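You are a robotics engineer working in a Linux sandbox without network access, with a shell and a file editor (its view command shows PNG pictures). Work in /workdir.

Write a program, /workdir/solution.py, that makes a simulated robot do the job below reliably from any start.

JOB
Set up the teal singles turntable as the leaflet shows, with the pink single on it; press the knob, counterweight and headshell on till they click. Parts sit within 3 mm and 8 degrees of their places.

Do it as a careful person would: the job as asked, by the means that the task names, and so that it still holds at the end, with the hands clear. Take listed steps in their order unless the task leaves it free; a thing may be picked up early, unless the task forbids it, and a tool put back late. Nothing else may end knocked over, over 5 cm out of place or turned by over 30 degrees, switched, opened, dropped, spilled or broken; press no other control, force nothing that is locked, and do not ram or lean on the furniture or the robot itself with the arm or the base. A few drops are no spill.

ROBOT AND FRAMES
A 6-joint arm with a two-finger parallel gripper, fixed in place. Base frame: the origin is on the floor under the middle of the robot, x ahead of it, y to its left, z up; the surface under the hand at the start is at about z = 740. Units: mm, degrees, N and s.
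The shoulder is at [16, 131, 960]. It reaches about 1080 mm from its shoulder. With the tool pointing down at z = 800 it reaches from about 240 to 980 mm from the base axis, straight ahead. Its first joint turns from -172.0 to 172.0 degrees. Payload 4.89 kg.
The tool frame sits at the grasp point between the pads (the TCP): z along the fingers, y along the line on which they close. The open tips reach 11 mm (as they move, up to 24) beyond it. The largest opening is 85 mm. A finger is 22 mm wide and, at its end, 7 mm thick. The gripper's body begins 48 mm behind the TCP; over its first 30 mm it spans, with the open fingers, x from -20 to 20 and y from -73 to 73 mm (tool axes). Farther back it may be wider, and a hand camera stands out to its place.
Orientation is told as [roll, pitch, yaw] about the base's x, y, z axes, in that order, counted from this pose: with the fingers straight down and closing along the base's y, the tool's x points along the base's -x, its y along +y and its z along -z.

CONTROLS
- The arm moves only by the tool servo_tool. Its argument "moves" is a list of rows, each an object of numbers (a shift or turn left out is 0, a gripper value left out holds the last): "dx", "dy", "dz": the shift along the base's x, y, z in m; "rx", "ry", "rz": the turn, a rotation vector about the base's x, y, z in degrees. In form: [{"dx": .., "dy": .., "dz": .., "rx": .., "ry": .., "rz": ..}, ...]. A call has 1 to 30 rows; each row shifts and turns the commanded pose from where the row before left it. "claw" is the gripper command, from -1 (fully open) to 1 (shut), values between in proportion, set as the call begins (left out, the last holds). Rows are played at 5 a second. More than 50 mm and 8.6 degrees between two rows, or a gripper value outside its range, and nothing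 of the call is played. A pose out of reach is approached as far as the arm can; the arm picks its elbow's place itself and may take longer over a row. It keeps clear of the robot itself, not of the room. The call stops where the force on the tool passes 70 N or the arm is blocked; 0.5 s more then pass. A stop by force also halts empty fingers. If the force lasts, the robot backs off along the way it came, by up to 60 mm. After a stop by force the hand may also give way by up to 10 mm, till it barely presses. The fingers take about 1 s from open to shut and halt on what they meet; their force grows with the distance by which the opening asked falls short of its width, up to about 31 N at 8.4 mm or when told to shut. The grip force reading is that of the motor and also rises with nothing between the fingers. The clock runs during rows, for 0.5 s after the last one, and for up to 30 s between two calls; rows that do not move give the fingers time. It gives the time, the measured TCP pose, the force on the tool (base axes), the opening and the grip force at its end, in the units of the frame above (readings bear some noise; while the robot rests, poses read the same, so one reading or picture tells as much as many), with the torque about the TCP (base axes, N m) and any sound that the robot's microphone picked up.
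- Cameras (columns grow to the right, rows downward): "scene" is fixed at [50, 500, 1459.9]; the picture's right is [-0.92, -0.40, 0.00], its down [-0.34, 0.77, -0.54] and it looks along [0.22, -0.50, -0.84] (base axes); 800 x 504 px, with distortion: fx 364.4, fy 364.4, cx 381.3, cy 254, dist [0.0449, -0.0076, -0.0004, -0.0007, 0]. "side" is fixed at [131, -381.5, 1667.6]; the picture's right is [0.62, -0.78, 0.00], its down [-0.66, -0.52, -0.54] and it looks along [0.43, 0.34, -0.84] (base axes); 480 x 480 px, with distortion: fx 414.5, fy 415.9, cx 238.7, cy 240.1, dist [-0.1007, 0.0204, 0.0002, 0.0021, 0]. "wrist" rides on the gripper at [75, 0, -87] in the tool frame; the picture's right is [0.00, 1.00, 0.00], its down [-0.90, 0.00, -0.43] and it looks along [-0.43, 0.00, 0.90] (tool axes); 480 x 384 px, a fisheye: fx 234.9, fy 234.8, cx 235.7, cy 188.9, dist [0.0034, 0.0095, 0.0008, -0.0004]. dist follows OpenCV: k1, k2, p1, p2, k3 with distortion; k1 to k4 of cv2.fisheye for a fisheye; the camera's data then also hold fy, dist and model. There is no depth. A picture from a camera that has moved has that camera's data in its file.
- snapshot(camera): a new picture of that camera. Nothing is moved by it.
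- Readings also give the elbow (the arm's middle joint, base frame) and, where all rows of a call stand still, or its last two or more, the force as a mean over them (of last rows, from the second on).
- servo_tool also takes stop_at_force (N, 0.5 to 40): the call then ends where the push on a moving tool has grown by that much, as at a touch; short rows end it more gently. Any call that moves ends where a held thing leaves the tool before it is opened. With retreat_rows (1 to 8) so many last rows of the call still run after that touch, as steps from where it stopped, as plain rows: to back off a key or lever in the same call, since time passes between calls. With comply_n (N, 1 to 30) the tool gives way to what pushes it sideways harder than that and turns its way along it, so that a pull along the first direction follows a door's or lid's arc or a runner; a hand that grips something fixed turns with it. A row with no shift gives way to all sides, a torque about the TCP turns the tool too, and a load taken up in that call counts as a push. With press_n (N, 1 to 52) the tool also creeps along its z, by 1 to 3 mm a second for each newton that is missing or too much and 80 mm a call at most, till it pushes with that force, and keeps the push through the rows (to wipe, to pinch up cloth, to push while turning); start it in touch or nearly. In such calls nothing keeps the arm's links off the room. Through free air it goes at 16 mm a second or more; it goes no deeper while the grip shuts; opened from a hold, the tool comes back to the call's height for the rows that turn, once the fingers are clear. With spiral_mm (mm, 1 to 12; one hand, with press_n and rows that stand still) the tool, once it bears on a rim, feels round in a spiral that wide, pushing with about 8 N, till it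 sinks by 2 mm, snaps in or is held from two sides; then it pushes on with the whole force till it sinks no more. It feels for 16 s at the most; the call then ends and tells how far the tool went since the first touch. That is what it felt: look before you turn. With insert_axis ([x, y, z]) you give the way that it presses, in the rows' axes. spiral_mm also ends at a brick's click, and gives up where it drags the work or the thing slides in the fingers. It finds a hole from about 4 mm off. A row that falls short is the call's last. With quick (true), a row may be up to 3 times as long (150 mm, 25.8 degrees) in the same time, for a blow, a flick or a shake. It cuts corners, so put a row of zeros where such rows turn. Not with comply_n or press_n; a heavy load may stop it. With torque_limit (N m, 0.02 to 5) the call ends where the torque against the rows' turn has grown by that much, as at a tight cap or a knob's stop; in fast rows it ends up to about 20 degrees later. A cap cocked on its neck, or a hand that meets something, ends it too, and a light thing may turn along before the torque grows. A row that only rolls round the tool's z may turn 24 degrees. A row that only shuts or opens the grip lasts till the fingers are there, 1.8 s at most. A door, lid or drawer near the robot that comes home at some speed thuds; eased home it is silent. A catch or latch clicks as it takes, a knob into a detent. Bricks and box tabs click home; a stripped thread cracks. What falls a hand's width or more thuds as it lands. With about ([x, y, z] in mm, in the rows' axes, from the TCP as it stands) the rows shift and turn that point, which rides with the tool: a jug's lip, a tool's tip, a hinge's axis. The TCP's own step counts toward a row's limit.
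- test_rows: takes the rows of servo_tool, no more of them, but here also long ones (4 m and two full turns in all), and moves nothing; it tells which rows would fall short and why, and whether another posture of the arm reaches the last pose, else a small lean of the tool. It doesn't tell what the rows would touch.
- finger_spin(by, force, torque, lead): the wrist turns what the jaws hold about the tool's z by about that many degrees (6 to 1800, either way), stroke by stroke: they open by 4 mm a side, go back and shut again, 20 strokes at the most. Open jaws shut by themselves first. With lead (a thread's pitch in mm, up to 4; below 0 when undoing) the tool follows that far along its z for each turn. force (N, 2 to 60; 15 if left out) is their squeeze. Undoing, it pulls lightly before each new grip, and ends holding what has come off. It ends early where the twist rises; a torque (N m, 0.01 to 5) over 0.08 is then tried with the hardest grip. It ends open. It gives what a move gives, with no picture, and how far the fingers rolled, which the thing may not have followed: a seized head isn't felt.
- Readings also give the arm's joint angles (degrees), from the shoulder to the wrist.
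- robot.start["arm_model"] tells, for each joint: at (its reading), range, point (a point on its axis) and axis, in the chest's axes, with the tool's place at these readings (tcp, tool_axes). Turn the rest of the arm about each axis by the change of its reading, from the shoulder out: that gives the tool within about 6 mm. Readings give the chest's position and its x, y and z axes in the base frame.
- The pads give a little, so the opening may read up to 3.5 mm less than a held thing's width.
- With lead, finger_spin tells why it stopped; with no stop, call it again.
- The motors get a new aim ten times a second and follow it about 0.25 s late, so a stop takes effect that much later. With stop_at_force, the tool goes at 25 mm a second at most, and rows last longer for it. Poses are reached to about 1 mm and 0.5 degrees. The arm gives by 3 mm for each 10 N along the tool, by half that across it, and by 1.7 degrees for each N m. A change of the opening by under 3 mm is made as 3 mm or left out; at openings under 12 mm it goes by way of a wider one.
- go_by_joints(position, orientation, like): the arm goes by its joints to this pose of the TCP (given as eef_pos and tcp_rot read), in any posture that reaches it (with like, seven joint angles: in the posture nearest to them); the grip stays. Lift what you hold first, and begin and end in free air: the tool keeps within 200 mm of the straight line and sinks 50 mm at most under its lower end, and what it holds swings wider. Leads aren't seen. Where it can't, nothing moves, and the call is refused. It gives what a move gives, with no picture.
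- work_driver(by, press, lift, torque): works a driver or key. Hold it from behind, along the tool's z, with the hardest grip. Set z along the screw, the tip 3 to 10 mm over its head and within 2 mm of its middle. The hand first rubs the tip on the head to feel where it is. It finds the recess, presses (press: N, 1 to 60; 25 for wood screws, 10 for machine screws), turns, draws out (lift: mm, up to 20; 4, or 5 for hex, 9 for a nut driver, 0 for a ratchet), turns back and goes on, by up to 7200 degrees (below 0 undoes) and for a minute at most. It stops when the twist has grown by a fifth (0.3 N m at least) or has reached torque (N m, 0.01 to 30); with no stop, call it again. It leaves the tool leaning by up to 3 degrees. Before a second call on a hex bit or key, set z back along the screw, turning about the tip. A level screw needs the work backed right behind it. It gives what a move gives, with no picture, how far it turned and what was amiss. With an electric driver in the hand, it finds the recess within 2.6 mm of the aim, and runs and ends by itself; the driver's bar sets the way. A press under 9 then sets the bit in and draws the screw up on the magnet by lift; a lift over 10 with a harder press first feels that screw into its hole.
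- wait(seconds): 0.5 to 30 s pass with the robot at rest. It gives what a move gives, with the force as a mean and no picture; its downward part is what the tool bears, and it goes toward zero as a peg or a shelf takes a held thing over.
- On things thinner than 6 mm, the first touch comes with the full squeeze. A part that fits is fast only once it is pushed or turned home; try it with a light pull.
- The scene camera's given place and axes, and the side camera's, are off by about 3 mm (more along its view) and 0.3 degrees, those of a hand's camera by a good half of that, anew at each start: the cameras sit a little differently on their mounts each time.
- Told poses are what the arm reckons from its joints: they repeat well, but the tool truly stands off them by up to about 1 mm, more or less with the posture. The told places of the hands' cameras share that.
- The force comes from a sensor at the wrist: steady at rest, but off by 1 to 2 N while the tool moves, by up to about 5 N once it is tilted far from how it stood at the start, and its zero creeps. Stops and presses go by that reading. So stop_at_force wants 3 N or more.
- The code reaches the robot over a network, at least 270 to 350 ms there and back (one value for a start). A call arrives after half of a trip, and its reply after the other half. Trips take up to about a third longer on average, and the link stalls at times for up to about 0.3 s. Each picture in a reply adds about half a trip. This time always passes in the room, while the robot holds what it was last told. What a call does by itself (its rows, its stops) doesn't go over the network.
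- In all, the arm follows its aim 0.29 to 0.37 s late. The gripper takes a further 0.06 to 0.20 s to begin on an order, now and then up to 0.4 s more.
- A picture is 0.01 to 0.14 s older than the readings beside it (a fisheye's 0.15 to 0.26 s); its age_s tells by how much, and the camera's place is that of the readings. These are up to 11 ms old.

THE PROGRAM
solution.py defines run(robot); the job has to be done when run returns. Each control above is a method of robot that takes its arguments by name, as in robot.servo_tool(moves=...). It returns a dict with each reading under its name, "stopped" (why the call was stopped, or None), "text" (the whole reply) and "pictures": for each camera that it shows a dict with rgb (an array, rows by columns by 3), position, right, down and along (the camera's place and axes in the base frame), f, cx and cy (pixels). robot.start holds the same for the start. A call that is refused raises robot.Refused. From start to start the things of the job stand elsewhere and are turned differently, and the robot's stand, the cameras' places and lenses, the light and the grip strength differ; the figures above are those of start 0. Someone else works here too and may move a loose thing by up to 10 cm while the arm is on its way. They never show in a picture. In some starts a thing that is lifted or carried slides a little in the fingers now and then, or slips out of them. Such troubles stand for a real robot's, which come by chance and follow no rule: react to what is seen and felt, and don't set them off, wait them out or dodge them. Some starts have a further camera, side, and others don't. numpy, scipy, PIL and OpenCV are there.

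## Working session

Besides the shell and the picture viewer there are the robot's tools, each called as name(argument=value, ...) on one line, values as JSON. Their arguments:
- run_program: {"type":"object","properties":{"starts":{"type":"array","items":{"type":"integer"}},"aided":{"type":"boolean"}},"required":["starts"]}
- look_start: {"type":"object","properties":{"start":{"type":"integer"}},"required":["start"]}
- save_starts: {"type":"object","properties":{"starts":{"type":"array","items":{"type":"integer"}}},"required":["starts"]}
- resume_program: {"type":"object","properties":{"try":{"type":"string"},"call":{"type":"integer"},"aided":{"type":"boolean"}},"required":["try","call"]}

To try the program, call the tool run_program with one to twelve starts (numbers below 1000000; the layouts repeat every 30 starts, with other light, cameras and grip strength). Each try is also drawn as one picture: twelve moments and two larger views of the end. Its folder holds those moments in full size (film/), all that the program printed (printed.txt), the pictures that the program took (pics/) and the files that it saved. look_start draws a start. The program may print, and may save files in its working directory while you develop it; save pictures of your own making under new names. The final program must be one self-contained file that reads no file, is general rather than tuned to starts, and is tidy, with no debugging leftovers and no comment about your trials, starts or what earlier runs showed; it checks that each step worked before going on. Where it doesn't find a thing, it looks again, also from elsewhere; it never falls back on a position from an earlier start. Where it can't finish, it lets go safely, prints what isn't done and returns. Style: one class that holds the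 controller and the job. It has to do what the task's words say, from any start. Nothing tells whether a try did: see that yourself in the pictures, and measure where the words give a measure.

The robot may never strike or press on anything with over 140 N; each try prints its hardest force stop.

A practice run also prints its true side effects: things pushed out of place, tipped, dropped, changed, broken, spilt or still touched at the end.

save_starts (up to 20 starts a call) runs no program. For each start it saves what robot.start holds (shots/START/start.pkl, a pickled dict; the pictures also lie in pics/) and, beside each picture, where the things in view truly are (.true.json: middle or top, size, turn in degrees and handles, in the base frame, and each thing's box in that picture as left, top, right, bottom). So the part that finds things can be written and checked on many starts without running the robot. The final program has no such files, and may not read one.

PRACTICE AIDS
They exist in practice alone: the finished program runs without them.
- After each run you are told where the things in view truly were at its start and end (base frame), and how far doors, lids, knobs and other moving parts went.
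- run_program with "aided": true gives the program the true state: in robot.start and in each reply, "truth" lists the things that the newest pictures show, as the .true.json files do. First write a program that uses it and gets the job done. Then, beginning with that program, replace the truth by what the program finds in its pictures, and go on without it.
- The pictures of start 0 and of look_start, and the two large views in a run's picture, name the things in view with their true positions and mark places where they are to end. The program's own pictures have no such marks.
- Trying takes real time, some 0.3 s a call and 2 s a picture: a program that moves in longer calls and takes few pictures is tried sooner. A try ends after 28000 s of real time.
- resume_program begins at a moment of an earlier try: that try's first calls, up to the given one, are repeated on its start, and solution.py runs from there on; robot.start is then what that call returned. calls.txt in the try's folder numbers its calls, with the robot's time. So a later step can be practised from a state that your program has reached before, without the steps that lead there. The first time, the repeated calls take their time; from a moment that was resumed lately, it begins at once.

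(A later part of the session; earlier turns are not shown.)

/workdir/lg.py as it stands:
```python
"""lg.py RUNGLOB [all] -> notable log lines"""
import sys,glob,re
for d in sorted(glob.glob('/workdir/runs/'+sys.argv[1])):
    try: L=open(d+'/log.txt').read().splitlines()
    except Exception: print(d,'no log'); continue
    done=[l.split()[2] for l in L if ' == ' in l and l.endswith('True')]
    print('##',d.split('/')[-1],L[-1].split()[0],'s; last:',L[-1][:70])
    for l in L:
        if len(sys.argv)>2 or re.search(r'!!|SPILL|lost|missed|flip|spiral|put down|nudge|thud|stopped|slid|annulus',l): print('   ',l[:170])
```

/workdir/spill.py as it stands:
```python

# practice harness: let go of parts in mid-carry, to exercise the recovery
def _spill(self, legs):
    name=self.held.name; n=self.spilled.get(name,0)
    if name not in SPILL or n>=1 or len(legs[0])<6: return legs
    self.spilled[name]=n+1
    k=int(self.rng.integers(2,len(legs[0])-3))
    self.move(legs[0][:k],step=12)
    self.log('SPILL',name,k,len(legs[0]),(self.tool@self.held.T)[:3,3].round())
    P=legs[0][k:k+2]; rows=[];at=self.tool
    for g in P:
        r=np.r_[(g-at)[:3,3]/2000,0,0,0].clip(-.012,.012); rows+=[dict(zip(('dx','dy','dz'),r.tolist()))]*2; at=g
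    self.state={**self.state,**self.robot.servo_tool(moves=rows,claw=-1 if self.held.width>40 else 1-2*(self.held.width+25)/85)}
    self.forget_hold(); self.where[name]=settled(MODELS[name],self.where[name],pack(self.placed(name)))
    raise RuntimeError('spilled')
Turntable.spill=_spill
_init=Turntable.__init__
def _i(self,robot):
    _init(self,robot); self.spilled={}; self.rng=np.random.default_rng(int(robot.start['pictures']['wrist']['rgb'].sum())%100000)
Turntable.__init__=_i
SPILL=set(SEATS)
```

```bash
cd /workdir && cp final_026.py solution.py; python lg.py '027*'; echo; awk '$1>150 && $1<330' runs/027_start220/log.txt | cut -c1-170; echo; awk '$1>570 && $1<680' runs/027_start219/log.txt | cut -c1-170
```

```text
## 027_start219 802 s; last: 802   refit weight p100 by [ 0.4 -0.  -0.2] [ 0.  -0.1 -0.1] t-0.37 e0
    121     stopped in row 3: it sank and bears again, or is held from two sides; the commanded pose is now the measured one 29.9
    121   spiral
    245   slid
    318 !! the knob is not between the fingers
    414     stopped in row 3: it sank and bears again, or is held from two sides; the commanded pose is now the measured one 22.1
    414   spiral
## 027_start220 884 s; last: 884   refit weight p102 by [-0.2  0.1  0. ] [-0.   0.1  0.1] t-0.03 e0
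    129     stopped in row 3: it sank and bears again, or is held from two sides; the commanded pose is now the measured one 30.0
    129   spiral
    664 !! the weight is not between the fingers
## 027_start223 875 s; last: 875   refit weight p103 by [-0.3  0.1 -0.1] [ 0.  -0.  -0.1] t0.01 e0.
    93 !! the wheel has moved
    330   slid
    827 nudge 0.7238180961071468 [-0.39  0.92  0.  ]

161   hub p21 at [675.  355.2 782.7] tilt 0 s2.9 t0.72 e0.51 1.0/0.57 1.0/0.50 1.0/0.56 
161 == hub [419.5  17.6 -12.8] False
161 plan hub 0.6 w6.8 tilt 0
171   refit hub p22 by [-0.3 -0.3  0. ] [-0.  0.  0.] t0.71 e0.39 sh0.98
178   gap 6.8 for 6.8 force [0.3, -0.3, 0.1]
192   hold hub p23 by [0.3 0.1 0.1] [ 0.1 -0.2  0. ] s0.49 t0.28 e0.34 sh0.64 
192   loose hub p23 by [-0.1  0.1  0.7] [ 0.1  0.  -0. ] s0.51 t0.29 e0.34 sh0.64 
192   confirm base p23 by [-0.7 -0.   0. ] [ 0. -0. -0.] e0.63 n305
201   short 0.3 off [ 0.6 -0.1  0.3] [-1.5, -0.1, 4.2]
201   short 0.3 off [ 0.6 -0.1  0.3] [-1.5, -0.1, 4.2]
219   confirm base p26 by [ 0.5  0.1 -0. ] [-0.  0.  0.] e0.58 n661
219   hub p26 at [778.3 -51.6 796.6] tilt 0 s2.5 t0.35 e0.54 1.0/0.60 1.0/0.59 1.0/0.54 
219 == hub [-0.  -0.3  0.4] True
233   platter p29 at [820.  285.4 757.9] tilt 0 s3.1 t0.74 e0.57 1.0/0.62 1.0/0.62 1.0/0.59 
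233 == platter [ 321.5 -109.9  -43.8] False
233 plan platter 0.4 w55 tilt 0
246   refit platter p30 by [-0.5  0.1  0. ] [ 0. -0. -0.] t0.72 e0.57 sh0.91
254   gap 54.8 for 55 force [0.1, -0.7, 1.1]
267   hold platter p31 by [0.5 0.1 0.2] [-0.1 -0.2 -0. ] s0.71 t0.52 e0.49 sh0.86 
267   loose platter p31 by [0.5 0.1 0.3] [-0. -0. -0.] s0.70 t0.53 e0.49 sh0.86 
267   confirm base p31 by [-0.1 -0.4 -0. ] [-0. -0.  0.] e0.63 n139
280   short -0.7 off [ 0.5 -0.2 -0.7] [-0.6, -0.2, 3.0]
280   short -0.7 off [ 0.5 -0.2 -0.7] [-0.6, -0.2, 3.0]
297   confirm base p34 by [ 0.5  0.2 -0. ] [-0. -0. -0.] e0.50 n478
297   platter p34 at [779.  -52.2 801.5] tilt 0 s2.9 t0.63 e0.57 1.0/0.63 1.0/0.62 1.0/0.57 
297 == platter [-0.4 -0.6 -0.7] True
310   knob p37 at [ 580.7 -377.8  752.4] tilt 37 s2.9 t0.78 e0.54 1.0/0.59 1.0/0.55 1.0/0.58 
310 == knob [-377.5  341.4  -44.7] False
310 plan knob 1.5 w22 tilt 27
317   refit knob p38 by [-0.1  0.   0. ] [-0.  0. -0.] t0.83 e0.51 sh1.00
328   gap 21.9 for 22 force [-0.2, 0.2, -0.4]

574   confirm base p72 by [ 0.3 -0.4 -0. ] [-0. -0.  0.] e0.62 n1314
574   tonearm p72 at [ 747.8 -144.8  821.8] tilt 0 s2.0 t0.03 e0.43 1.0/0.51 1.0/0.49 0.9/0.39 
574 == tonearm [-0.1 -0.4 -0.1] True
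585   headshell p75 at [ 629.9 -354.3  758.2] tilt 1 s2.1 t0.65 e0.44 1.0/0.51 1.0/0.42 1.0/0.47 
585 == headshell [194.6 -42.8 -72.1] False
585 plan headshell 0.5 w15.8 tilt 1
594   refit headshell p76 by [-0.4 -0.3  0. ] [ 0.   0.  -0.3] t0.73 e0.40 sh1.00
604   gap 16.1 for 15.8 force [-0.9, 0.4, 0.4]
612   hold headshell p77 by [-0.4  0.4 -0. ] [ 0.1  0.4 -0. ] s0.28 t0.13 e0.36 sh1.00 
612   loose headshell p77 by [-1.6  0.3  2. ] [ 0.1 -4.1 -0.1] s0.29 t0.13 e0.37 sh1.00 
612   confirm base p77 by [-0.2  0.  -0. ] [-0. -0. -0.] e0.57 n189
612   refit tonearm p77 by [ 0. -0.  0.] [0. 0. 0.] t-0.07 e0.19 sh0.15
621     heard: snap 16.1
621   short -0.4 off [ 0.4 -0.5 -0.2] [-2.2, 0.3, -1.6]
637   confirm base p80 by [ 0.4 -0.2  0. ] [-0.1  0.   0. ] e0.54 n2185
637   refit tonearm p80 by [ 0.6 -0.3  0. ] [ 0.  -0.  -0.1] t0.04 e0.45 sh0.97
637   refit headshell p80 by [-0.4  0.2  0.2] [-0.   0.2 -0.1] t0.39 e0.42 sh0.94
651   weight p83 at [ 631.9 -254.9  762.8] tilt 90 s1.9 t0.56 e0.37 1.0/0.44 1.0/0.42 1.0/0.33 
651 == weight [ 109.    70.9 -188.1] False
651 plan weight 0.5 w25.6 tilt 0
661   refit weight p84 by [0.2 0.1 0. ] [-0.  -0.   0.1] t0.24 e0.31 sh1.00
669   gap 26.0 for 25.6 force [0.1, 0.6, -0.4]
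```

```bash
cd /workdir && grep -B5 -A12 '!!' runs/027_start219/log.txt | cut -c1-170; echo; grep -B5 -A10 '!!' runs/027_start220/log.txt | cut -c1-170; echo; grep -B5 -A10 '!!' runs/027_start223/log.txt | cut -c1-170; grep -h "not between" -B1 runs/0[12]*/log.txt | grep gap
```

```text
293   knob p38 at [ 708.9 -492.9  747.5] tilt 1 s2.1 t0.80 e0.36 1.0/0.38 1.0/0.32 1.0/0.47 
293 == knob [385.3  55.1 -50.2] False
293 plan knob 1.0 w22 tilt 1
301   refit knob p39 by [-0.2  0.4 -0. ] [-0.  0. -0.] t0.76 e0.43 sh1.00
312   gap 0.0 for 22 force [-0.4, -0.1, -0.1]
318 !! the knob is not between the fingers
338   knob p44 at [ 623.5 -527.2  746.9] tilt 0 s2.0 t0.81 e0.45 1.0/0.52 1.0/0.45 0.1/0.59 0.0/0.00 0.0/0.00 
356   confirm base p48 by [ 0.2  0.1 -0. ] [ 0.  -0.  -0.1] e0.57 n1740
374   knob p51 at [ 624.6 -527.7  747.4] tilt 2 s2.0 t0.89 e0.32 1.0/0.41 1.0/0.31 1.0/0.31 
374 == knob [420.1 -29.3 -50.2] False
374 plan knob 1.0 w22 tilt 2
381   refit knob p52 by [-0.3 -0.   0. ] [-0. -0. -0.] t0.78 e0.35 sh1.00
390   gap 22.1 for 22 force [0.0, 0.0, -0.1]
403   hold knob p53 by [0.5 0.1 0.1] [ 0.  0. -0.] s0.72 t0.74 e0.33 sh1.00 
403   loose knob p53 by [-0.3  0.1  1. ] [ 0.   4.1 -0. ] s0.87 t0.74 e0.40 sh1.00 
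403   confirm base p53 by [-0.4  0.2 -0. ] [ 0. -0.  0.] e0.58 n223
411   short 8.6 off [ 0.3 -0.4  8.6] [-0.3, -0.7, -0.4]
414     stopped in row 3: it sank and bears again, or is held from two sides; the commanded pose is now the measured one 22.1

637   weight p69 at [ 631.7 -204.8  762.8] tilt 90 s1.7 t0.47 e0.37 1.0/0.42 1.0/0.32 1.0/0.43 
637 == weight [-255.    71.7   94.3] False
637 plan weight 0.6 w25.6 tilt 0
647   refit weight p70 by [-0.1 -0.5 -0. ] [ 0.  0. -0.] t0.30 e0.29 sh1.00
656   gap 0.0 for 25.6 force [-0.1, -0.4, 0.3]
664 !! the weight is not between the fingers
685   weight p75 at [ 618.  -137.9  765.9] tilt 109 s0.6 t0.11 e0.28 1.0/0.25 1.0/0.26 1.0/0.44 1.0/0.21 0.0/0.00 
704   confirm base p79 by [-0.1  0.5 -0.1] [ 0.  -0.   0.1] e0.53 n3151
720   weight p82 at [ 618.6 -135.2  763.4] tilt 39 s0.1 t0.18 e0.18 1.0/0.20 1.0/0.22 0.6/0.12 
733   weight p85 at [ 619.8 -135.2  762.7] tilt 90 s1.5 t0.26 e0.38 1.0/0.42 1.0/0.40 1.0/0.40 
733 == weight [-184.5   71.2   92.2] False
733 plan weight 0.6 w25.6 tilt 0
745   refit weight p86 by [-0.1 -0.6 -0. ] [ 0. -0.  0.] t0.19 e0.36 sh1.00
756   gap 25.9 for 25.6 force [-0.4, 0.2, 0.2]
763   hold weight p87 by [ 0.1  0.1 -0.1] [0.  0.5 0. ] s0.59 t-0.02 e0.43 sh1.00 
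763   loose weight p87 by [ 1.   0.1 -1.5] [0.  0.5 0. ] s0.65 t-0.03 e0.46 sh1.00 

61 doubtful []
78   wheel p13 at [605.3 239.3 755.2] tilt 180 s2.8 t0.32 e0.61 1.0/0.64 1.0/0.63 1.0/0.68 
78 == wheel [402.2   4.5 -30. ] False
78 plan wheel 2.0 w30 tilt 0
86   refit wheel p14 by [-0.1  0.  -0. ] [-0.  0.  0.] t-0.83 e0.01 sh1.00
93 !! the wheel has moved
111   wheel p19 at [648.7 291.1 754.7] tilt 180 s1.1 t-0.18 e0.49 1.0/0.54 1.0/0.45 0.9/0.61 0.0/0.00 0.0/0.00 
111   knob p19 at [ 577.3 -448.7  746.6] tilt 0 s2.7 t0.74 e0.50 0.0/0.00 0.0/0.00 1.0/0.47 1.0/0.57 1.0/0.56 
111   weight p19 at [ 631.8 -304.6  762.4] tilt 90 s1.3 t0.20 e0.33 0.0/0.00 0.8/0.29 1.0/0.32 1.0/0.38 1.0/0.41 
135   confirm base p23 by [-0.1  0.1  0.1] [-0. -0. -0.] e0.57 n1117
152   wheel p26 at [648.4 291.  755.3] tilt 180 s2.2 t0.36 e0.52 1.0/0.56 0.9/0.55 1.0/0.56 
152 == wheel [439.  -51.7 -30. ] False
152 plan wheel 2.1 w30 tilt 0
159   refit wheel p27 by [-0.3  0.2 -0. ] [-0. -0. -0.] t0.41 e0.50 sh1.00
170   gap 29.7 for 30 force [0.0, -0.5, -0.1]
185   hold wheel p28 by [-0.1 -0.1  0.1] [-0.   0.1  0. ] s0.73 t0.27 e0.46 sh1.00 
96   gap 0.0 for 30 force [0.2, 0.2, -0.2]
1039   gap 0.0 for 55 force [-0.5, -0.3, 3.3]
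618   gap 59.9 for 55 force [-5.6, 6.1, 34.5]
984   gap 0.0 for 15.8 force [-0.6, -0.7, -0.2]
173   gap 0.0 for 6.8 force [-0.2, 0.3, 0.4]
312   gap 0.0 for 22 force [-0.4, -0.1, -0.1]
656   gap 0.0 for 25.6 force [-0.1, -0.4, 0.3]
```

```bash
cd /workdir && cat > solution.py <<'E'
def run(robot):
    print(robot.start['text'])
    r=robot.servo_tool(moves=[{'dz':0.0125}]*2+[{'dx':0.0}])
    print(r['text'])
    r=robot.wait(seconds=1.5); print(r['text'])
    robot.snapshot(camera='wrist')
E
```

```text
(no output)
```

resume_program(try="026_start220", call=66)

```text
start 220: the program ran to its end; ended at 193 s after 3 calls; force stops 0; side effects: none; picture: runs/028_start220/film.png
truly, at the start (base frame, mm): singles turntable middle [770.0, -13.0, 794.0], turned 102.0 degrees; spindle hub middle [675.0, 355.0, 782.0], turned -90.0 degrees; drive wheel middle [643.0, 419.0, 755.0], turned -46.0 degrees; small platter middle [820.0, 285.0, 758.0], turned -82.0 degrees; centre adapter middle [601.0, 182.0, 756.0], turned -169.0 degrees; pink vinyl single middle [822.0, -300.0, 796.0], turned -90.0 degrees; short tonearm middle [683.0, -455.0, 749.0], turned -17.0 degrees; red headshell middle [630.0, -304.0, 758.0], turned -10.0 degrees; tonearm counterweight middle [632.0, -205.0, 763.0], turned 0.0 degrees; cream speed knob middle [581.0, -378.0, 753.0], turned 52.0 degrees
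truly, at the end (base frame, mm): singles turntable middle [770.0, -13.0, 794.0], turned 102.0 degrees; spindle hub middle [674.0, 355.0, 782.0], turned -93.0 degrees; drive wheel middle [725.0, -63.0, 795.0], turned -95.0 degrees; small platter middle [820.0, 285.0, 758.0], turned -82.0 degrees; centre adapter middle [601.0, 182.0, 756.0], turned -169.0 degrees; pink vinyl single middle [822.0, -300.0, 796.0], turned -90.0 degrees; short tonearm middle [683.0, -455.0, 749.0], turned -17.0 degrees; red headshell middle [630.0, -304.0, 758.0], turned -10.0 degrees; tonearm counterweight middle [632.0, -205.0, 763.0], turned 0.0 degrees; cream speed knob middle [581.0, -378.0, 753.0], turned 52.0 degrees; lilac t-shirt middle [868.0, 658.0, 784.0], its own corners (two of the hem, then the upper outer ends) [[962.0, 666.0, 743.0], [857.0, 639.0, 742.0], [948.0, 787.0, 752.0], [937.0, 598.0, 741.0]], the middle of its top edge [758.0, 690.0, 744.0], 12% lying open; beige felt board middle [760.0, 0.0, 770.0], turned -90.0 degrees
t: 188.0
eef_pos: [674.0, 355.0, 857.0]
tcp_rot: [0.0, 0.1, 28.0]
wrist_force: [-0.2, -0.4, 0.4]
wrist_torque: [0.06, -0.04, -0.02]
finger_gap: 0.0
grip_force: 18.4
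joint angles: [19.2, 37.5, 0.0, 82.9, 120.3, 90.0, -8.8]
elbow: [302.0, 91.1, 1297.1]
joints allow a turn about the tool's z of: [180.0, -160.0]
chest position: [-0.0, 0.1, 960.0]
chest axes: [[1.0, 0.0, 0.0], [0.0, 1.0, 0.0], [0.0, 0.0, 1.0]]
stopped in row 4: the held thing left the tool; the commanded pose is now the measured one
t: 189.6
eef_pos: [674.0, 355.1, 881.8]
tcp_rot: [0.0, 0.1, 28.0]
wrist_force: [0.0, -0.5, 0.0]
wrist_torque: [0.09, 0.0, 0.0]
finger_gap: 0.0
grip_force: 18.5
joint angles: [19.2, 35.8, 0.0, 81.6, 117.3, 90.0, -8.8]
elbow: [293.0, 88.2, 1305.0]
joints allow a turn about the tool's z of: [180.0, -160.0]
chest position: [-0.0, 0.1, 960.0]
chest axes: [[1.0, 0.0, 0.0], [0.0, 1.0, 0.0], [0.0, 0.0, 1.0]]
t: 191.9
eef_pos: [674.0, 355.1, 881.7]
tcp_rot: [0.0, 0.1, 28.0]
wrist_force: [-0.1, -0.5, -0.2]
mean force: [-0.17, -0.37, -0.14]
wrist_torque: [0.08, -0.01, 0.0]
finger_gap: 0.0
grip_force: 19.0
joint angles: [19.2, 35.8, 0.0, 81.6, 117.3, 90.0, -8.8]
elbow: [293.0, 88.2, 1305.0]
chest position: [-0.0, 0.1, 960.0]
chest axes: [[1.0, 0.0, 0.0], [0.0, 1.0, 0.0], [0.0, 0.0, 1.0]]
```

```bash
cd /workdir && cat > solution.py <<'E'
def run(robot):
    r=robot.start
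    print(r['eef_pos'],r['wrist_force'],r['finger_gap'],r['grip_force'])
    for i in range(12):
        r=robot.servo_tool(moves=[{'dz':0.003},{'dx':0.0}])
        print(r['eef_pos'],r['wrist_force'],r['finger_gap'],r['grip_force'],r['stopped'])
E
```

```text
(no output)
```

resume_program(try="026_start220", call=65)

```text
start 220: the program ran to its end; ended at 204 s after 12 calls; force stops 0; side effects: none; picture: runs/029_start220/film.png
truly, at the start (base frame, mm): singles turntable middle [770.0, -13.0, 794.0], turned 102.0 degrees; spindle hub middle [675.0, 355.0, 782.0], turned -90.0 degrees; drive wheel middle [643.0, 419.0, 755.0], turned -46.0 degrees; small platter middle [820.0, 285.0, 758.0], turned -82.0 degrees; centre adapter middle [601.0, 182.0, 756.0], turned -169.0 degrees; pink vinyl single middle [822.0, -300.0, 796.0], turned -90.0 degrees; short tonearm middle [683.0, -455.0, 749.0], turned -17.0 degrees; red headshell middle [630.0, -304.0, 758.0], turned -10.0 degrees; tonearm counterweight middle [632.0, -205.0, 763.0], turned 0.0 degrees; cream speed knob middle [581.0, -378.0, 753.0], turned 52.0 degrees
truly, at the end (base frame, mm): singles turntable middle [770.0, -13.0, 794.0], turned 102.0 degrees; spindle hub middle [675.0, 355.0, 782.0], turned -95.0 degrees; drive wheel middle [725.0, -63.0, 795.0], turned -95.0 degrees; small platter middle [820.0, 285.0, 758.0], turned -82.0 degrees; centre adapter middle [601.0, 182.0, 756.0], turned -169.0 degrees; pink vinyl single middle [822.0, -300.0, 796.0], turned -90.0 degrees; short tonearm middle [683.0, -455.0, 749.0], turned -17.0 degrees; red headshell middle [630.0, -304.0, 758.0], turned -10.0 degrees; tonearm counterweight middle [632.0, -205.0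, 763.0], turned 0.0 degrees; cream speed knob middle [581.0, -378.0, 753.0], turned 52.0 degrees; lilac t-shirt middle [868.0, 658.0, 784.0], its own corners (two of the hem, then the upper outer ends) [[962.0, 666.0, 743.0], [857.0, 639.0, 742.0], [948.0, 787.0, 752.0], [937.0, 598.0, 741.0]], the middle of its top edge [758.0, 690.0, 744.0], 12% lying open; beige felt board middle [760.0, 0.0, 770.0], turned -90.0 degrees
[674.3, 355.1, 817.4] [0.3, -1.1, 0.3] 6.8 26.1
[674.2, 355.2, 819.5] [-0.2, -0.7, -1.7] 6.8 25.7 None
[674.3, 355.0, 823.4] [0.0, -0.5, 0.3] 6.8 23.4 None
[674.4, 355.1, 825.9] [0.1, -0.7, -2.0] 6.8 25.7 None
[674.2, 354.9, 828.9] [-0.1, -0.3, -2.2] 6.8 26.1 None
[674.4, 354.9, 832.6] [-0.5, -0.9, -2.0] 6.8 25.3 None
[674.5, 355.0, 834.9] [-0.5, -0.7, -1.9] 6.8 26.0 None
[674.7, 355.1, 838.4] [0.0, -0.7, -0.5] 0.0 19.4 stopped in row 2: the held thing left the tool; the commanded pose is now the measured one
[674.4, 355.0, 840.9] [0.1, -0.7, -0.5] 0.0 19.4 None
[674.5, 354.9, 844.3] [0.0, -0.3, -0.5] 0.0 18.9 None
[674.6, 354.9, 847.3] [-0.1, -0.1, 0.2] 0.0 19.0 None
[674.5, 355.2, 850.3] [0.2, -0.4, 0.1] 0.0 18.4 None
[674.7, 355.2, 853.3] [0.2, -0.6, -0.6] 0.0 18.9 None
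```

```bash
cd /workdir && python build.py
```

```text
1982 lines
```

run_program(starts=[224,225,226,227,228,229,230,231,232,233,234,235])

```text
start 224: the program ran to its end; ended at 808 s after 348 calls; force stops 0; side effects: none; picture: runs/030_start224/film.png
truly, at the start (base frame, mm): singles turntable middle [840.0, 0.0, 794.0], turned -90.0 degrees; spindle hub middle [788.0, 403.0, 778.0], turned 135.0 degrees; drive wheel middle [681.0, 278.0, 751.0], turned -120.0 degrees; small platter middle [920.0, 285.0, 758.0], turned -82.0 degrees; centre adapter middle [691.0, 123.0, 756.0], turned -24.0 degrees; pink vinyl single middle [922.0, -300.0, 796.0], turned -90.0 degrees; short tonearm middle [796.0, -465.0, 757.0], turned 0.0 degrees; red headshell middle [730.0, -304.0, 758.0], turned -10.0 degrees; tonearm counterweight middle [732.0, -205.0, 763.0], turned 0.0 degrees; cream speed knob middle [675.0, -242.0, 748.0], turned -127.0 degrees
truly, at the end (base frame, mm): singles turntable middle [840.0, 0.0, 794.0], turned -90.0 degrees; spindle hub middle [840.0, 40.0, 796.0], turned 105.0 degrees; drive wheel middle [895.0, 40.0, 795.0], turned -123.0 degrees; small platter middle [841.0, 41.0, 802.0], turned -91.0 degrees; centre adapter middle [840.0, 41.0, 816.0], turned -38.0 degrees; pink vinyl single middle [841.0, 41.0, 811.0], turned -81.0 degrees; short tonearm middle [848.0, -95.0, 822.0], turned -90.0 degrees; red headshell middle [759.0, -95.0, 829.0], turned -90.0 degrees; tonearm counterweight middle [919.0, -95.0, 833.0], turned 90.0 degrees; cream speed knob middle [754.0, -58.0, 798.0], turned -129.0 degrees; beige felt board middle [860.0, 0.0, 770.0], turned -90.0 degrees; turntable leaflet middle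 [1149.0, -15.0, 873.0], turned -89.0 degrees

start 225: the program ran to its end; ended at 1002 s after 405 calls; force stops 0; side effects: none; picture: runs/030_start225/film.png
truly, at the start (base frame, mm): singles turntable middle [840.0, 50.0, 794.0], turned -90.0 degrees; spindle hub middle [777.0, 505.0, 761.0], turned -102.0 degrees; drive wheel middle [630.0, 354.0, 745.0], turned -92.0 degrees; small platter middle [920.0, 335.0, 758.0], turned -82.0 degrees; centre adapter middle [733.0, 238.0, 756.0], turned -107.0 degrees; pink vinyl single middle [922.0, -250.0, 796.0], turned -90.0 degrees; short tonearm middle [772.0, -386.0, 749.0], turned -7.0 degrees; red headshell middle [730.0, -254.0, 758.0], turned -10.0 degrees; tonearm counterweight middle [732.0, -155.0, 763.0], turned 0.0 degrees; cream speed knob middle [674.0, -363.0, 748.0], turned 116.0 degrees
truly, at the end (base frame, mm): singles turntable middle [840.0, 50.0, 794.0], turned -90.0 degrees; spindle hub middle [840.0, 90.0, 796.0], turned 41.0 degrees; drive wheel middle [895.0, 90.0, 795.0], turned -123.0 degrees; small platter middle [841.0, 90.0, 802.0], turned -90.0 degrees; centre adapter middle [840.0, 90.0, 816.0], turned -153.0 degrees; pink vinyl single middle [840.0, 90.0, 811.0], turned -70.0 degrees; short tonearm middle [848.0, -45.0, 822.0], turned -90.0 degrees; red headshell middle [759.0, -45.0, 829.0], turned -90.0 degrees; tonearm counterweight middle [919.0, -45.0, 833.0], turned -90.0 degrees; cream speed knob middle [754.0, -8.0, 798.0], turned 162.0 degrees; beige felt board middle [860.0, 50.0, 770.0], turned -90.0 degrees; turntable leaflet middle [1147.0, 69.0, 873.0], turned -90.0 degrees

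start 226: the program ran to its end; ended at 814 s after 331 calls; force stops 0; side effects: none; picture: runs/030_start226/film.png
truly, at the start (base frame, mm): singles turntable middle [698.0, -79.0, 794.0], turned 90.0 degrees; spindle hub middle [625.0, 305.0, 782.0], turned -90.0 degrees; drive wheel middle [543.0, 340.0, 755.0], turned -64.0 degrees; small platter middle [770.0, 235.0, 758.0], turned -82.0 degrees; centre adapter middle [543.0, -45.0, 756.0], turned 65.0 degrees; pink vinyl single middle [772.0, -350.0, 796.0], turned -90.0 degrees; short tonearm middle [513.0, -332.0, 749.0], turned -85.0 degrees; red headshell middle [580.0, -354.0, 758.0], turned -10.0 degrees; tonearm counterweight middle [582.0, -255.0, 763.0], turned 0.0 degrees; cream speed knob middle [552.0, -484.0, 748.0], turned -83.0 degrees; beige felt board middle [710.0, -50.0, 770.0], turned -90.0 degrees
truly, at the end (base frame, mm): singles turntable middle [698.0, -79.0, 794.0], turned 90.0 degrees; spindle hub middle [697.0, -119.0, 796.0], turned -135.0 degrees; drive wheel middle [643.0, -118.0, 795.0], turned -125.0 degrees; small platter middle [698.0, -119.0, 802.0], turned -91.0 degrees; centre adapter middle [697.0, -119.0, 816.0], turned 66.0 degrees; pink vinyl single middle [698.0, -119.0, 811.0], turned -80.0 degrees; short tonearm middle [691.0, 16.0, 822.0], turned 90.0 degrees; red headshell middle [779.0, 16.0, 829.0], turned 90.0 degrees; tonearm counterweight middle [620.0, 17.0, 833.0], turned 89.0 degrees; cream speed knob middle [784.0, -21.0, 798.0], turned 8.0 degrees; beige felt board middle [710.0, -50.0, 770.0], turned -90.0 degrees; turntable leaflet middle [1010.0, 11.0, 873.0], turned -90.0 degrees

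start 227: the program ran to its end; ended at 753 s after 330 calls; force stops 0; side effects: none; picture: runs/030_start227/film.png
truly, at the start (base frame, mm): singles turntable middle [640.0, 50.0, 794.0], turned -90.0 degrees; spindle hub middle [587.0, 452.0, 771.0], turned 128.0 degrees; drive wheel middle [532.0, 346.0, 755.0], turned -13.0 degrees; small platter middle [720.0, 335.0, 758.0], turned -82.0 degrees; centre adapter middle [523.0, 249.0, 756.0], turned -11.0 degrees; pink vinyl single middle [722.0, -250.0, 796.0], turned -90.0 degrees; short tonearm middle [619.0, -373.0, 755.0], turned 165.0 degrees; red headshell middle [530.0, -254.0, 758.0], turned -10.0 degrees; tonearm counterweight middle [532.0, -155.0, 763.0], turned 0.0 degrees; cream speed knob middle [534.0, -381.0, 753.0], turned -72.0 degrees; beige felt board middle [660.0, 50.0, 770.0], turned -90.0 degrees
truly, at the end (base frame, mm): singles turntable middle [640.0, 50.0, 794.0], turned -90.0 degrees; spindle hub middle [640.0, 90.0, 796.0], turned 53.0 degrees; drive wheel middle [695.0, 90.0, 795.0], turned -44.0 degrees; small platter middle [640.0, 90.0, 802.0], turned -90.0 degrees; centre adapter middle [640.0, 90.0, 816.0], turned -26.0 degrees; pink vinyl single middle [639.0, 90.0, 811.0], turned -100.0 degrees; short tonearm middle [648.0, -45.0, 822.0], turned -89.0 degrees; red headshell middle [559.0, -46.0, 829.0], turned -89.0 degrees; tonearm counterweight middle [719.0, -44.0, 833.0], turned 91.0 degrees; cream speed knob middle [554.0, -8.0, 798.0], turned 7.0 degrees; beige felt board middle [660.0, 50.0, 770.0], turned -90.0 degrees; turntable leaflet middle [954.0, -35.0, 873.0], turned -93.0 degrees

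start 228: the program ran to its end; ended at 834 s after 342 calls; force stops 0; side effects: none; picture: runs/030_start228/film.png
truly, at the start (base frame, mm): singles turntable middle [830.0, -69.0, 794.0], turned 174.0 degrees; spindle hub middle [738.0, 301.0, 771.0], turned -71.0 degrees; drive wheel middle [631.0, 176.0, 751.0], turned -112.0 degrees; small platter middle [870.0, 185.0, 758.0], turned -82.0 degrees; centre adapter middle [635.0, 57.0, 755.0], turned 129.0 degrees; pink vinyl single middle [872.0, -400.0, 796.0], turned -90.0 degrees; short tonearm middle [642.0, -581.0, 752.0], turned -65.0 degrees; red headshell middle [680.0, -404.0, 758.0], turned -10.0 degrees; tonearm counterweight middle [682.0, -305.0, 763.0], turned 0.0 degrees; cream speed knob middle [745.0, -538.0, 748.0], turned -16.0 degrees; beige felt board middle [810.0, -100.0, 770.0], turned -90.0 degrees
truly, at the end (base frame, mm): singles turntable middle [830.0, -69.0, 794.0], turned 174.0 degrees; spindle hub middle [870.0, -73.0, 796.0], turned -153.0 degrees; drive wheel middle [864.0, -128.0, 795.0], turned -163.0 degrees; small platter middle [869.0, -73.0, 802.0], turned -6.0 degrees; centre adapter middle [870.0, -73.0, 816.0], turned 67.0 degrees; pink vinyl single middle [870.0, -72.0, 811.0], turned -110.0 degrees; short tonearm middle [734.0, -66.0, 822.0], turned 174.0 degrees; red headshell middle [743.0, 22.0, 829.0], turned 174.0 degrees; tonearm counterweight middle [727.0, -137.0, 833.0], turned 5.0 degrees; cream speed knob middle [782.0, 23.0, 798.0], turned 84.0 degrees; beige felt board middle [810.0, -100.0, 770.0], turned -90.0 degrees; turntable leaflet middle [1103.0, -63.0, 873.0], turned -89.0 degrees

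start 229: the program ran to its end; ended at 767 s after 331 calls; force stops 0; side effects: none; picture: runs/030_start229/film.png
truly, at the start (base frame, mm): singles turntable middle [813.0, 114.0, 794.0], turned -93.0 degrees; spindle hub middle [725.0, 455.0, 782.0], turned -90.0 degrees; drive wheel middle [636.0, 438.0, 753.0], turned -133.0 degrees; small platter middle [870.0, 385.0, 758.0], turned -82.0 degrees; centre adapter middle [722.0, 328.0, 756.0], turned 71.0 degrees; pink vinyl single middle [872.0, -200.0, 796.0], turned -90.0 degrees; short tonearm middle [742.0, -187.0, 770.0], turned 0.0 degrees; red headshell middle [680.0, -204.0, 758.0], turned -10.0 degrees; tonearm counterweight middle [682.0, -105.0, 763.0], turned 0.0 degrees; cream speed knob middle [629.0, -223.0, 753.0], turned 150.0 degrees
truly, at the end (base frame, mm): singles turntable middle [813.0, 114.0, 794.0], turned -93.0 degrees; spindle hub middle [816.0, 154.0, 796.0], turned -104.0 degrees; drive wheel middle [870.0, 151.0, 795.0], turned -135.0 degrees; small platter middle [816.0, 154.0, 802.0], turned -93.0 degrees; centre adapter middle [816.0, 154.0, 816.0], turned 67.0 degrees; pink vinyl single middle [816.0, 154.0, 811.0], turned -99.0 degrees; short tonearm middle [815.0, 18.0, 822.0], turned -93.0 degrees; red headshell middle [727.0, 22.0, 829.0], turned -93.0 degrees; tonearm counterweight middle [887.0, 15.0, 833.0], turned 88.0 degrees; cream speed knob middle [724.0, 61.0, 798.0], turned 164.0 degrees; beige felt board middle [810.0, 100.0, 770.0], turned -90.0 degrees; turntable leaflet middle [1098.0, 110.0, 873.0], turned -89.0 degrees

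start 230: the program ran to its end; ended at 907 s after 384 calls; force stops 0; side effects: none; picture: runs/030_start230/film.png
truly, at the start (base frame, mm): singles turntable middle [790.0, -100.0, 794.0], turned -90.0 degrees; spindle hub middle [725.0, 255.0, 782.0], turned -90.0 degrees; drive wheel middle [613.0, 187.0, 745.0], turned 140.0 degrees; small platter middle [870.0, 185.0, 758.0], turned -82.0 degrees; centre adapter middle [733.0, 74.0, 756.0], turned 101.0 degrees; pink vinyl single middle [872.0, -400.0, 796.0], turned -90.0 degrees; short tonearm middle [776.0, -527.0, 759.0], turned 21.0 degrees; red headshell middle [680.0, -404.0, 758.0], turned -10.0 degrees; tonearm counterweight middle [682.0, -305.0, 763.0], turned 0.0 degrees; cream speed knob middle [700.0, -552.0, 748.0], turned 39.0 degrees
truly, at the end (base frame, mm): singles turntable middle [790.0, -100.0, 794.0], turned -90.0 degrees; spindle hub middle [790.0, -60.0, 796.0], turned -107.0 degrees; drive wheel middle [845.0, -60.0, 795.0], turned 127.0 degrees; small platter middle [791.0, -60.0, 802.0], turned -90.0 degrees; centre adapter middle [790.0, -60.0, 816.0], turned 41.0 degrees; pink vinyl single middle [790.0, -60.0, 811.0], turned -90.0 degrees; short tonearm middle [798.0, -195.0, 822.0], turned -90.0 degrees; red headshell middle [709.0, -195.0, 829.0], turned -90.0 degrees; tonearm counterweight middle [869.0, -195.0, 833.0], turned 91.0 degrees; cream speed knob middle [704.0, -158.0, 798.0], turned 85.0 degrees; beige felt board middle [810.0, -100.0, 770.0], turned -90.0 degrees; turntable leaflet middle [1106.0, -178.0, 873.0], turned -92.0 degrees

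start 231: the program ran to its end; ended at 3076 s after 1271 calls; force stops 0; side effects: none; picture: runs/030_start231/film.png
truly, at the start (base frame, mm): singles turntable middle [740.0, 100.0, 794.0], turned -90.0 degrees; spindle hub middle [676.0, 543.0, 761.0], turned 125.0 degrees; drive wheel middle [586.0, 387.0, 753.0], turned -111.0 degrees; small platter middle [820.0, 385.0, 758.0], turned -82.0 degrees; centre adapter middle [586.0, 304.0, 755.0], turned 117.0 degrees; pink vinyl single middle [822.0, -200.0, 796.0], turned -90.0 degrees; short tonearm middle [594.0, -135.0, 762.0], turned 0.0 degrees; red headshell middle [630.0, -204.0, 758.0], turned -10.0 degrees; tonearm counterweight middle [632.0, -105.0, 763.0], turned 0.0 degrees; cream speed knob middle [580.0, -230.0, 753.0], turned 61.0 degrees
truly, at the end (base frame, mm): singles turntable middle [740.0, 100.0, 794.0], turned -90.0 degrees; spindle hub middle [740.0, 140.0, 796.0], turned 76.0 degrees; drive wheel middle [795.0, 140.0, 795.0], turned -102.0 degrees; small platter middle [740.0, 140.0, 802.0], turned -90.0 degrees; centre adapter middle [739.0, 140.0, 816.0], turned 135.0 degrees; pink vinyl single middle [822.0, -200.0, 796.0], turned -90.0 degrees; short tonearm middle [748.0, 5.0, 822.0], turned -89.0 degrees; red headshell middle [660.0, 4.0, 829.0], turned -89.0 degrees; tonearm counterweight middle [532.0, -225.0, 753.0], turned 30.0 degrees; cream speed knob middle [654.0, 42.0, 798.0], turned 78.0 degrees; turntable leaflet middle [1049.0, 76.0, 873.0], turned -90.0 degrees; beige felt board middle [760.0, 100.0, 770.0], turned -90.0 degrees; brown felt board middle [820.0, -70.0, 504.0], turned -90.0 degrees
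Not done: weight, single (the weight was not found).

start 232: the program ran to its end; ended at 875 s after 370 calls; force stops 0; side effects: none; picture: runs/030_start232/film.png
truly, at the start (base frame, mm): singles turntable middle [731.0, 26.0, 794.0], turned -99.0 degrees; spindle hub middle [624.0, 425.0, 768.0], turned -172.0 degrees; drive wheel middle [615.0, 280.0, 755.0], turned -90.0 degrees; small platter middle [770.0, 285.0, 758.0], turned -82.0 degrees; centre adapter middle [551.0, 234.0, 756.0], turned 49.0 degrees; pink vinyl single middle [772.0, -300.0, 796.0], turned -90.0 degrees; short tonearm middle [687.0, -474.0, 752.0], turned 42.0 degrees; red headshell middle [580.0, -304.0, 758.0], turned -10.0 degrees; tonearm counterweight middle [582.0, -205.0, 763.0], turned 0.0 degrees; cream speed knob middle [579.0, -247.0, 758.0], turned -21.0 degrees; beige felt board middle [710.0, 0.0, 770.0], turned -90.0 degrees
truly, at the end (base frame, mm): singles turntable middle [731.0, 26.0, 794.0], turned -99.0 degrees; spindle hub middle [738.0, 65.0, 796.0], turned 169.0 degrees; drive wheel middle [792.0, 58.0, 795.0], turned -113.0 degrees; small platter middle [738.0, 65.0, 802.0], turned -99.0 degrees; centre adapter middle [737.0, 66.0, 816.0], turned 26.0 degrees; pink vinyl single middle [737.0, 66.0, 811.0], turned -99.0 degrees; short tonearm middle [724.0, -69.0, 822.0], turned -98.0 degrees; red headshell middle [637.0, -57.0, 829.0], turned -98.0 degrees; tonearm counterweight middle [795.0, -79.0, 833.0], turned 82.0 degrees; cream speed knob middle [637.0, -18.0, 798.0], turned -45.0 degrees; beige felt board middle [710.0, 0.0, 770.0], turned -90.0 degrees; turntable leaflet middle [995.0, -13.0, 873.0], turned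 -91.0 degrees; brown felt board middle [770.0, -170.0, 504.0], turned -90.0 degrees

start 233: the program ran to its end; ended at 767 s after 327 calls; force stops 0; side effects: none; picture: runs/030_start233/film.png
truly, at the start (base frame, mm): singles turntable middle [735.0, -56.0, 794.0], turned -89.0 degrees; spindle hub middle [631.0, 404.0, 778.0], turned 47.0 degrees; drive wheel middle [542.0, 376.0, 755.0], turned -15.0 degrees; small platter middle [770.0, 285.0, 758.0], turned -82.0 degrees; centre adapter middle [561.0, 212.0, 756.0], turned -142.0 degrees; pink vinyl single middle [772.0, -300.0, 796.0], turned -90.0 degrees; short tonearm middle [506.0, -446.0, 752.0], turned -99.0 degrees; red headshell middle [580.0, -304.0, 758.0], turned -10.0 degrees; tonearm counterweight middle [582.0, -205.0, 763.0], turned 0.0 degrees; cream speed knob middle [521.0, -377.0, 748.0], turned -108.0 degrees
truly, at the end (base frame, mm): singles turntable middle [735.0, -56.0, 794.0], turned -89.0 degrees; spindle hub middle [734.0, -16.0, 796.0], turned 18.0 degrees; drive wheel middle [789.0, -15.0, 795.0], turned -68.0 degrees; small platter middle [734.0, -16.0, 802.0], turned -88.0 degrees; centre adapter middle [734.0, -16.0, 816.0], turned -153.0 degrees; pink vinyl single middle [733.0, -16.0, 811.0], turned -70.0 degrees; short tonearm middle [744.0, -151.0, 822.0], turned -88.0 degrees; red headshell middle [656.0, -154.0, 829.0], turned -88.0 degrees; tonearm counterweight middle [816.0, -149.0, 833.0], turned 92.0 degrees; cream speed knob middle [650.0, -116.0, 798.0], turned -125.0 degrees; beige felt board middle [710.0, 0.0, 770.0], turned -90.0 degrees; turntable leaflet middle [997.0, 19.0, 873.0], turned -90.0 degrees

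start 234: the program ran to its end; ended at 795 s after 332 calls; force stops 0; side effects: none; picture: runs/030_start234/film.png
truly, at the start (base frame, mm): singles turntable middle [795.0, -53.0, 794.0], turned -2.0 degrees; spindle hub middle [725.0, 355.0, 782.0], turned -90.0 degrees; drive wheel middle [714.0, 426.0, 752.0], turned -8.0 degrees; small platter middle [870.0, 285.0, 758.0], turned -82.0 degrees; centre adapter middle [662.0, 119.0, 756.0], turned -173.0 degrees; pink vinyl single middle [872.0, -300.0, 796.0], turned -90.0 degrees; short tonearm middle [775.0, -442.0, 752.0], turned 101.0 degrees; red headshell middle [680.0, -304.0, 758.0], turned -10.0 degrees; tonearm counterweight middle [682.0, -205.0, 763.0], turned 0.0 degrees; cream speed knob middle [616.0, -277.0, 751.0], turned -89.0 degrees
truly, at the end (base frame, mm): singles turntable middle [795.0, -53.0, 794.0], turned -2.0 degrees; spindle hub middle [755.0, -52.0, 796.0], turned -122.0 degrees; drive wheel middle [756.0, 3.0, 795.0], turned -40.0 degrees; small platter middle [755.0, -52.0, 802.0], turned 179.0 degrees; centre adapter middle [755.0, -52.0, 816.0], turned 169.0 degrees; pink vinyl single middle [755.0, -52.0, 811.0], turned -70.0 degrees; short tonearm middle [890.0, -48.0, 822.0], turned -2.0 degrees; red headshell middle [888.0, -136.0, 829.0], turned -2.0 degrees; tonearm counterweight middle [892.0, 23.0, 833.0], turned 179.0 degrees; cream speed knob middle [851.0, -141.0, 798.0], turned 135.0 degrees; beige felt board middle [810.0, 0.0, 770.0], turned -90.0 degrees; turntable leaflet middle [1104.0, 50.0, 873.0], turned -90.0 degrees

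start 235: the program ran to its end; ended at 794 s after 339 calls; force stops 0; side effects: none; picture: runs/030_start235/film.png
truly, at the start (base frame, mm): singles turntable middle [790.0, 50.0, 794.0], turned -90.0 degrees; spindle hub middle [728.0, 452.0, 771.0], turned 15.0 degrees; drive wheel middle [659.0, 391.0, 755.0], turned -67.0 degrees; small platter middle [870.0, 335.0, 758.0], turned -82.0 degrees; centre adapter middle [635.0, 224.0, 755.0], turned 136.0 degrees; pink vinyl single middle [872.0, -250.0, 796.0], turned -90.0 degrees; short tonearm middle [626.0, -410.0, 752.0], turned 5.0 degrees; red headshell middle [680.0, -254.0, 758.0], turned -10.0 degrees; tonearm counterweight middle [682.0, -155.0, 763.0], turned 0.0 degrees; cream speed knob middle [631.0, -265.0, 753.0], turned 11.0 degrees
truly, at the end (base frame, mm): singles turntable middle [790.0, 50.0, 794.0], turned -90.0 degrees; spindle hub middle [790.0, 90.0, 796.0], turned -42.0 degrees; drive wheel middle [845.0, 90.0, 795.0], turned -112.0 degrees; small platter middle [791.0, 90.0, 802.0], turned -90.0 degrees; centre adapter middle [790.0, 91.0, 816.0], turned 140.0 degrees; pink vinyl single middle [790.0, 90.0, 811.0], turned -90.0 degrees; short tonearm middle [798.0, -44.0, 822.0], turned -90.0 degrees; red headshell middle [709.0, -44.0, 829.0], turned -90.0 degrees; tonearm counterweight middle [869.0, -45.0, 833.0], turned 90.0 degrees; cream speed knob middle [704.0, -8.0, 798.0], turned 10.0 degrees; beige felt board middle [810.0, 50.0, 770.0], turned -90.0 degrees; turntable leaflet middle [1111.0, -23.0, 873.0], turned -89.0 degrees
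```

```bash
cd /workdir && cp final_026.py solution.py; python lg.py '030*' | grep -v "it sank"; cat runs/030*/printed.txt
```

```text
## 030_start224 800 s; last: 800   refit weight p90 by [ 0.5  0.1 -0. ] [-0.  -0.1  0. ] t-0.49 e0.
    566   missed
    757 nudge 0.9516934618202857 [-0.33 -0.94  0.  ]
## 030_start225 995 s; last: 995   refit weight p110 by [ 0.4 -0.1  0. ] [ 0.  -0.1 -0. ] t-0.46 e0
    213 put down hub [617. 348. 758.] [0.64 0.37 0.67]
    477   spiral
    635   slid
    784     stopped in row 12: the held thing left the tool; the commanded pose is now the measured one 0.0
    784 lost at [ 806. -143.  787.]
    784 !! the weight slipped out of the fingers
## 030_start226 807 s; last: 807   refit weight p87 by [-0.2  0.1  0. ] [ 0.   0.1 -0.1] t-0.08 e0.
    681   missed
## 030_start227 746 s; last: 746   refit weight p86 by [ 0.4  0.  -0.1] [ 0.  -0.1  0. ] t-0.49 e0.
## 030_start228 826 s; last: 826   refit weight p92 by [ 0.  -0.1  0.1] [-0.1  0.  -0. ] t-0.07 e0.
## 030_start229 759 s; last: 759   refit weight p89 by [ 0.3 -0.1  0.1] [-0.  -0.1 -0.1] t-0.54 e0.
    713 nudge 0.5086849064159367 [0.8 0.6 0. ]
## 030_start230 899 s; last: 899   refit weight p105 by [ 0.4 -0.1 -0.1] [ 0. -0.  0.] t-0.41 e0.55
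    186     stopped in row 4: the held thing left the tool; the commanded pose is now the measured one 0.0
    186 lost at [724. 255. 818.]
    186 !! the hub slipped out of the fingers
    851 nudge 0.8378364856529554 [0.59 0.8  0.  ]
## 030_start231 3068 s; last: 3068 !! the weight was not found
    375   spiral
    661     stopped in row 8: the held thing left the tool; the commanded pose is now the measured one 0.0
    661 lost at [693. -90. 787.]
    661 !! the weight slipped out of the fingers
    755   slid
    755 put down weight [ 536. -229.  753.] [ 0.5  -0.86 -0.11]
    1052 !! the weight was not found
    1305 !! the weight was not found
    1550 !! the weight was not found
    1854 !! the weight was not found
    2119 !! the weight was not found
    2458 !! the weight was not found
    2752 !! the weight was not found
    3068 !! the weight was not found
## 030_start232 868 s; last: 868   refit weight p102 by [ 0.3 -0.2 -0. ] [-0.  -0.1  0. ] t-0.53 e0
    347   spiral
    492 !! the tonearm is not between the fingers
## 030_start233 759 s; last: 759   refit weight p86 by [0.3 0.  0. ] [ 0.  -0.   0.1] t-0.43 e0.55 
    354   spiral
    438   spiral
## 030_start234 788 s; last: 788   refit weight p86 by [0.  0.4 0.2] [ 0. -0.  0.] t-0.20 e0.50 sh0
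    369   spiral
## 030_start235 786 s; last: 786   refit weight p89 by [ 0.4 -0.  -0.1] [-0. -0. -0.] t-0.55 e0.53 
    347   spiral
    739 nudge 0.6235173217818684 [-0.03  1.    0.  ]
Not done: weight, single (the weight was not found).
```

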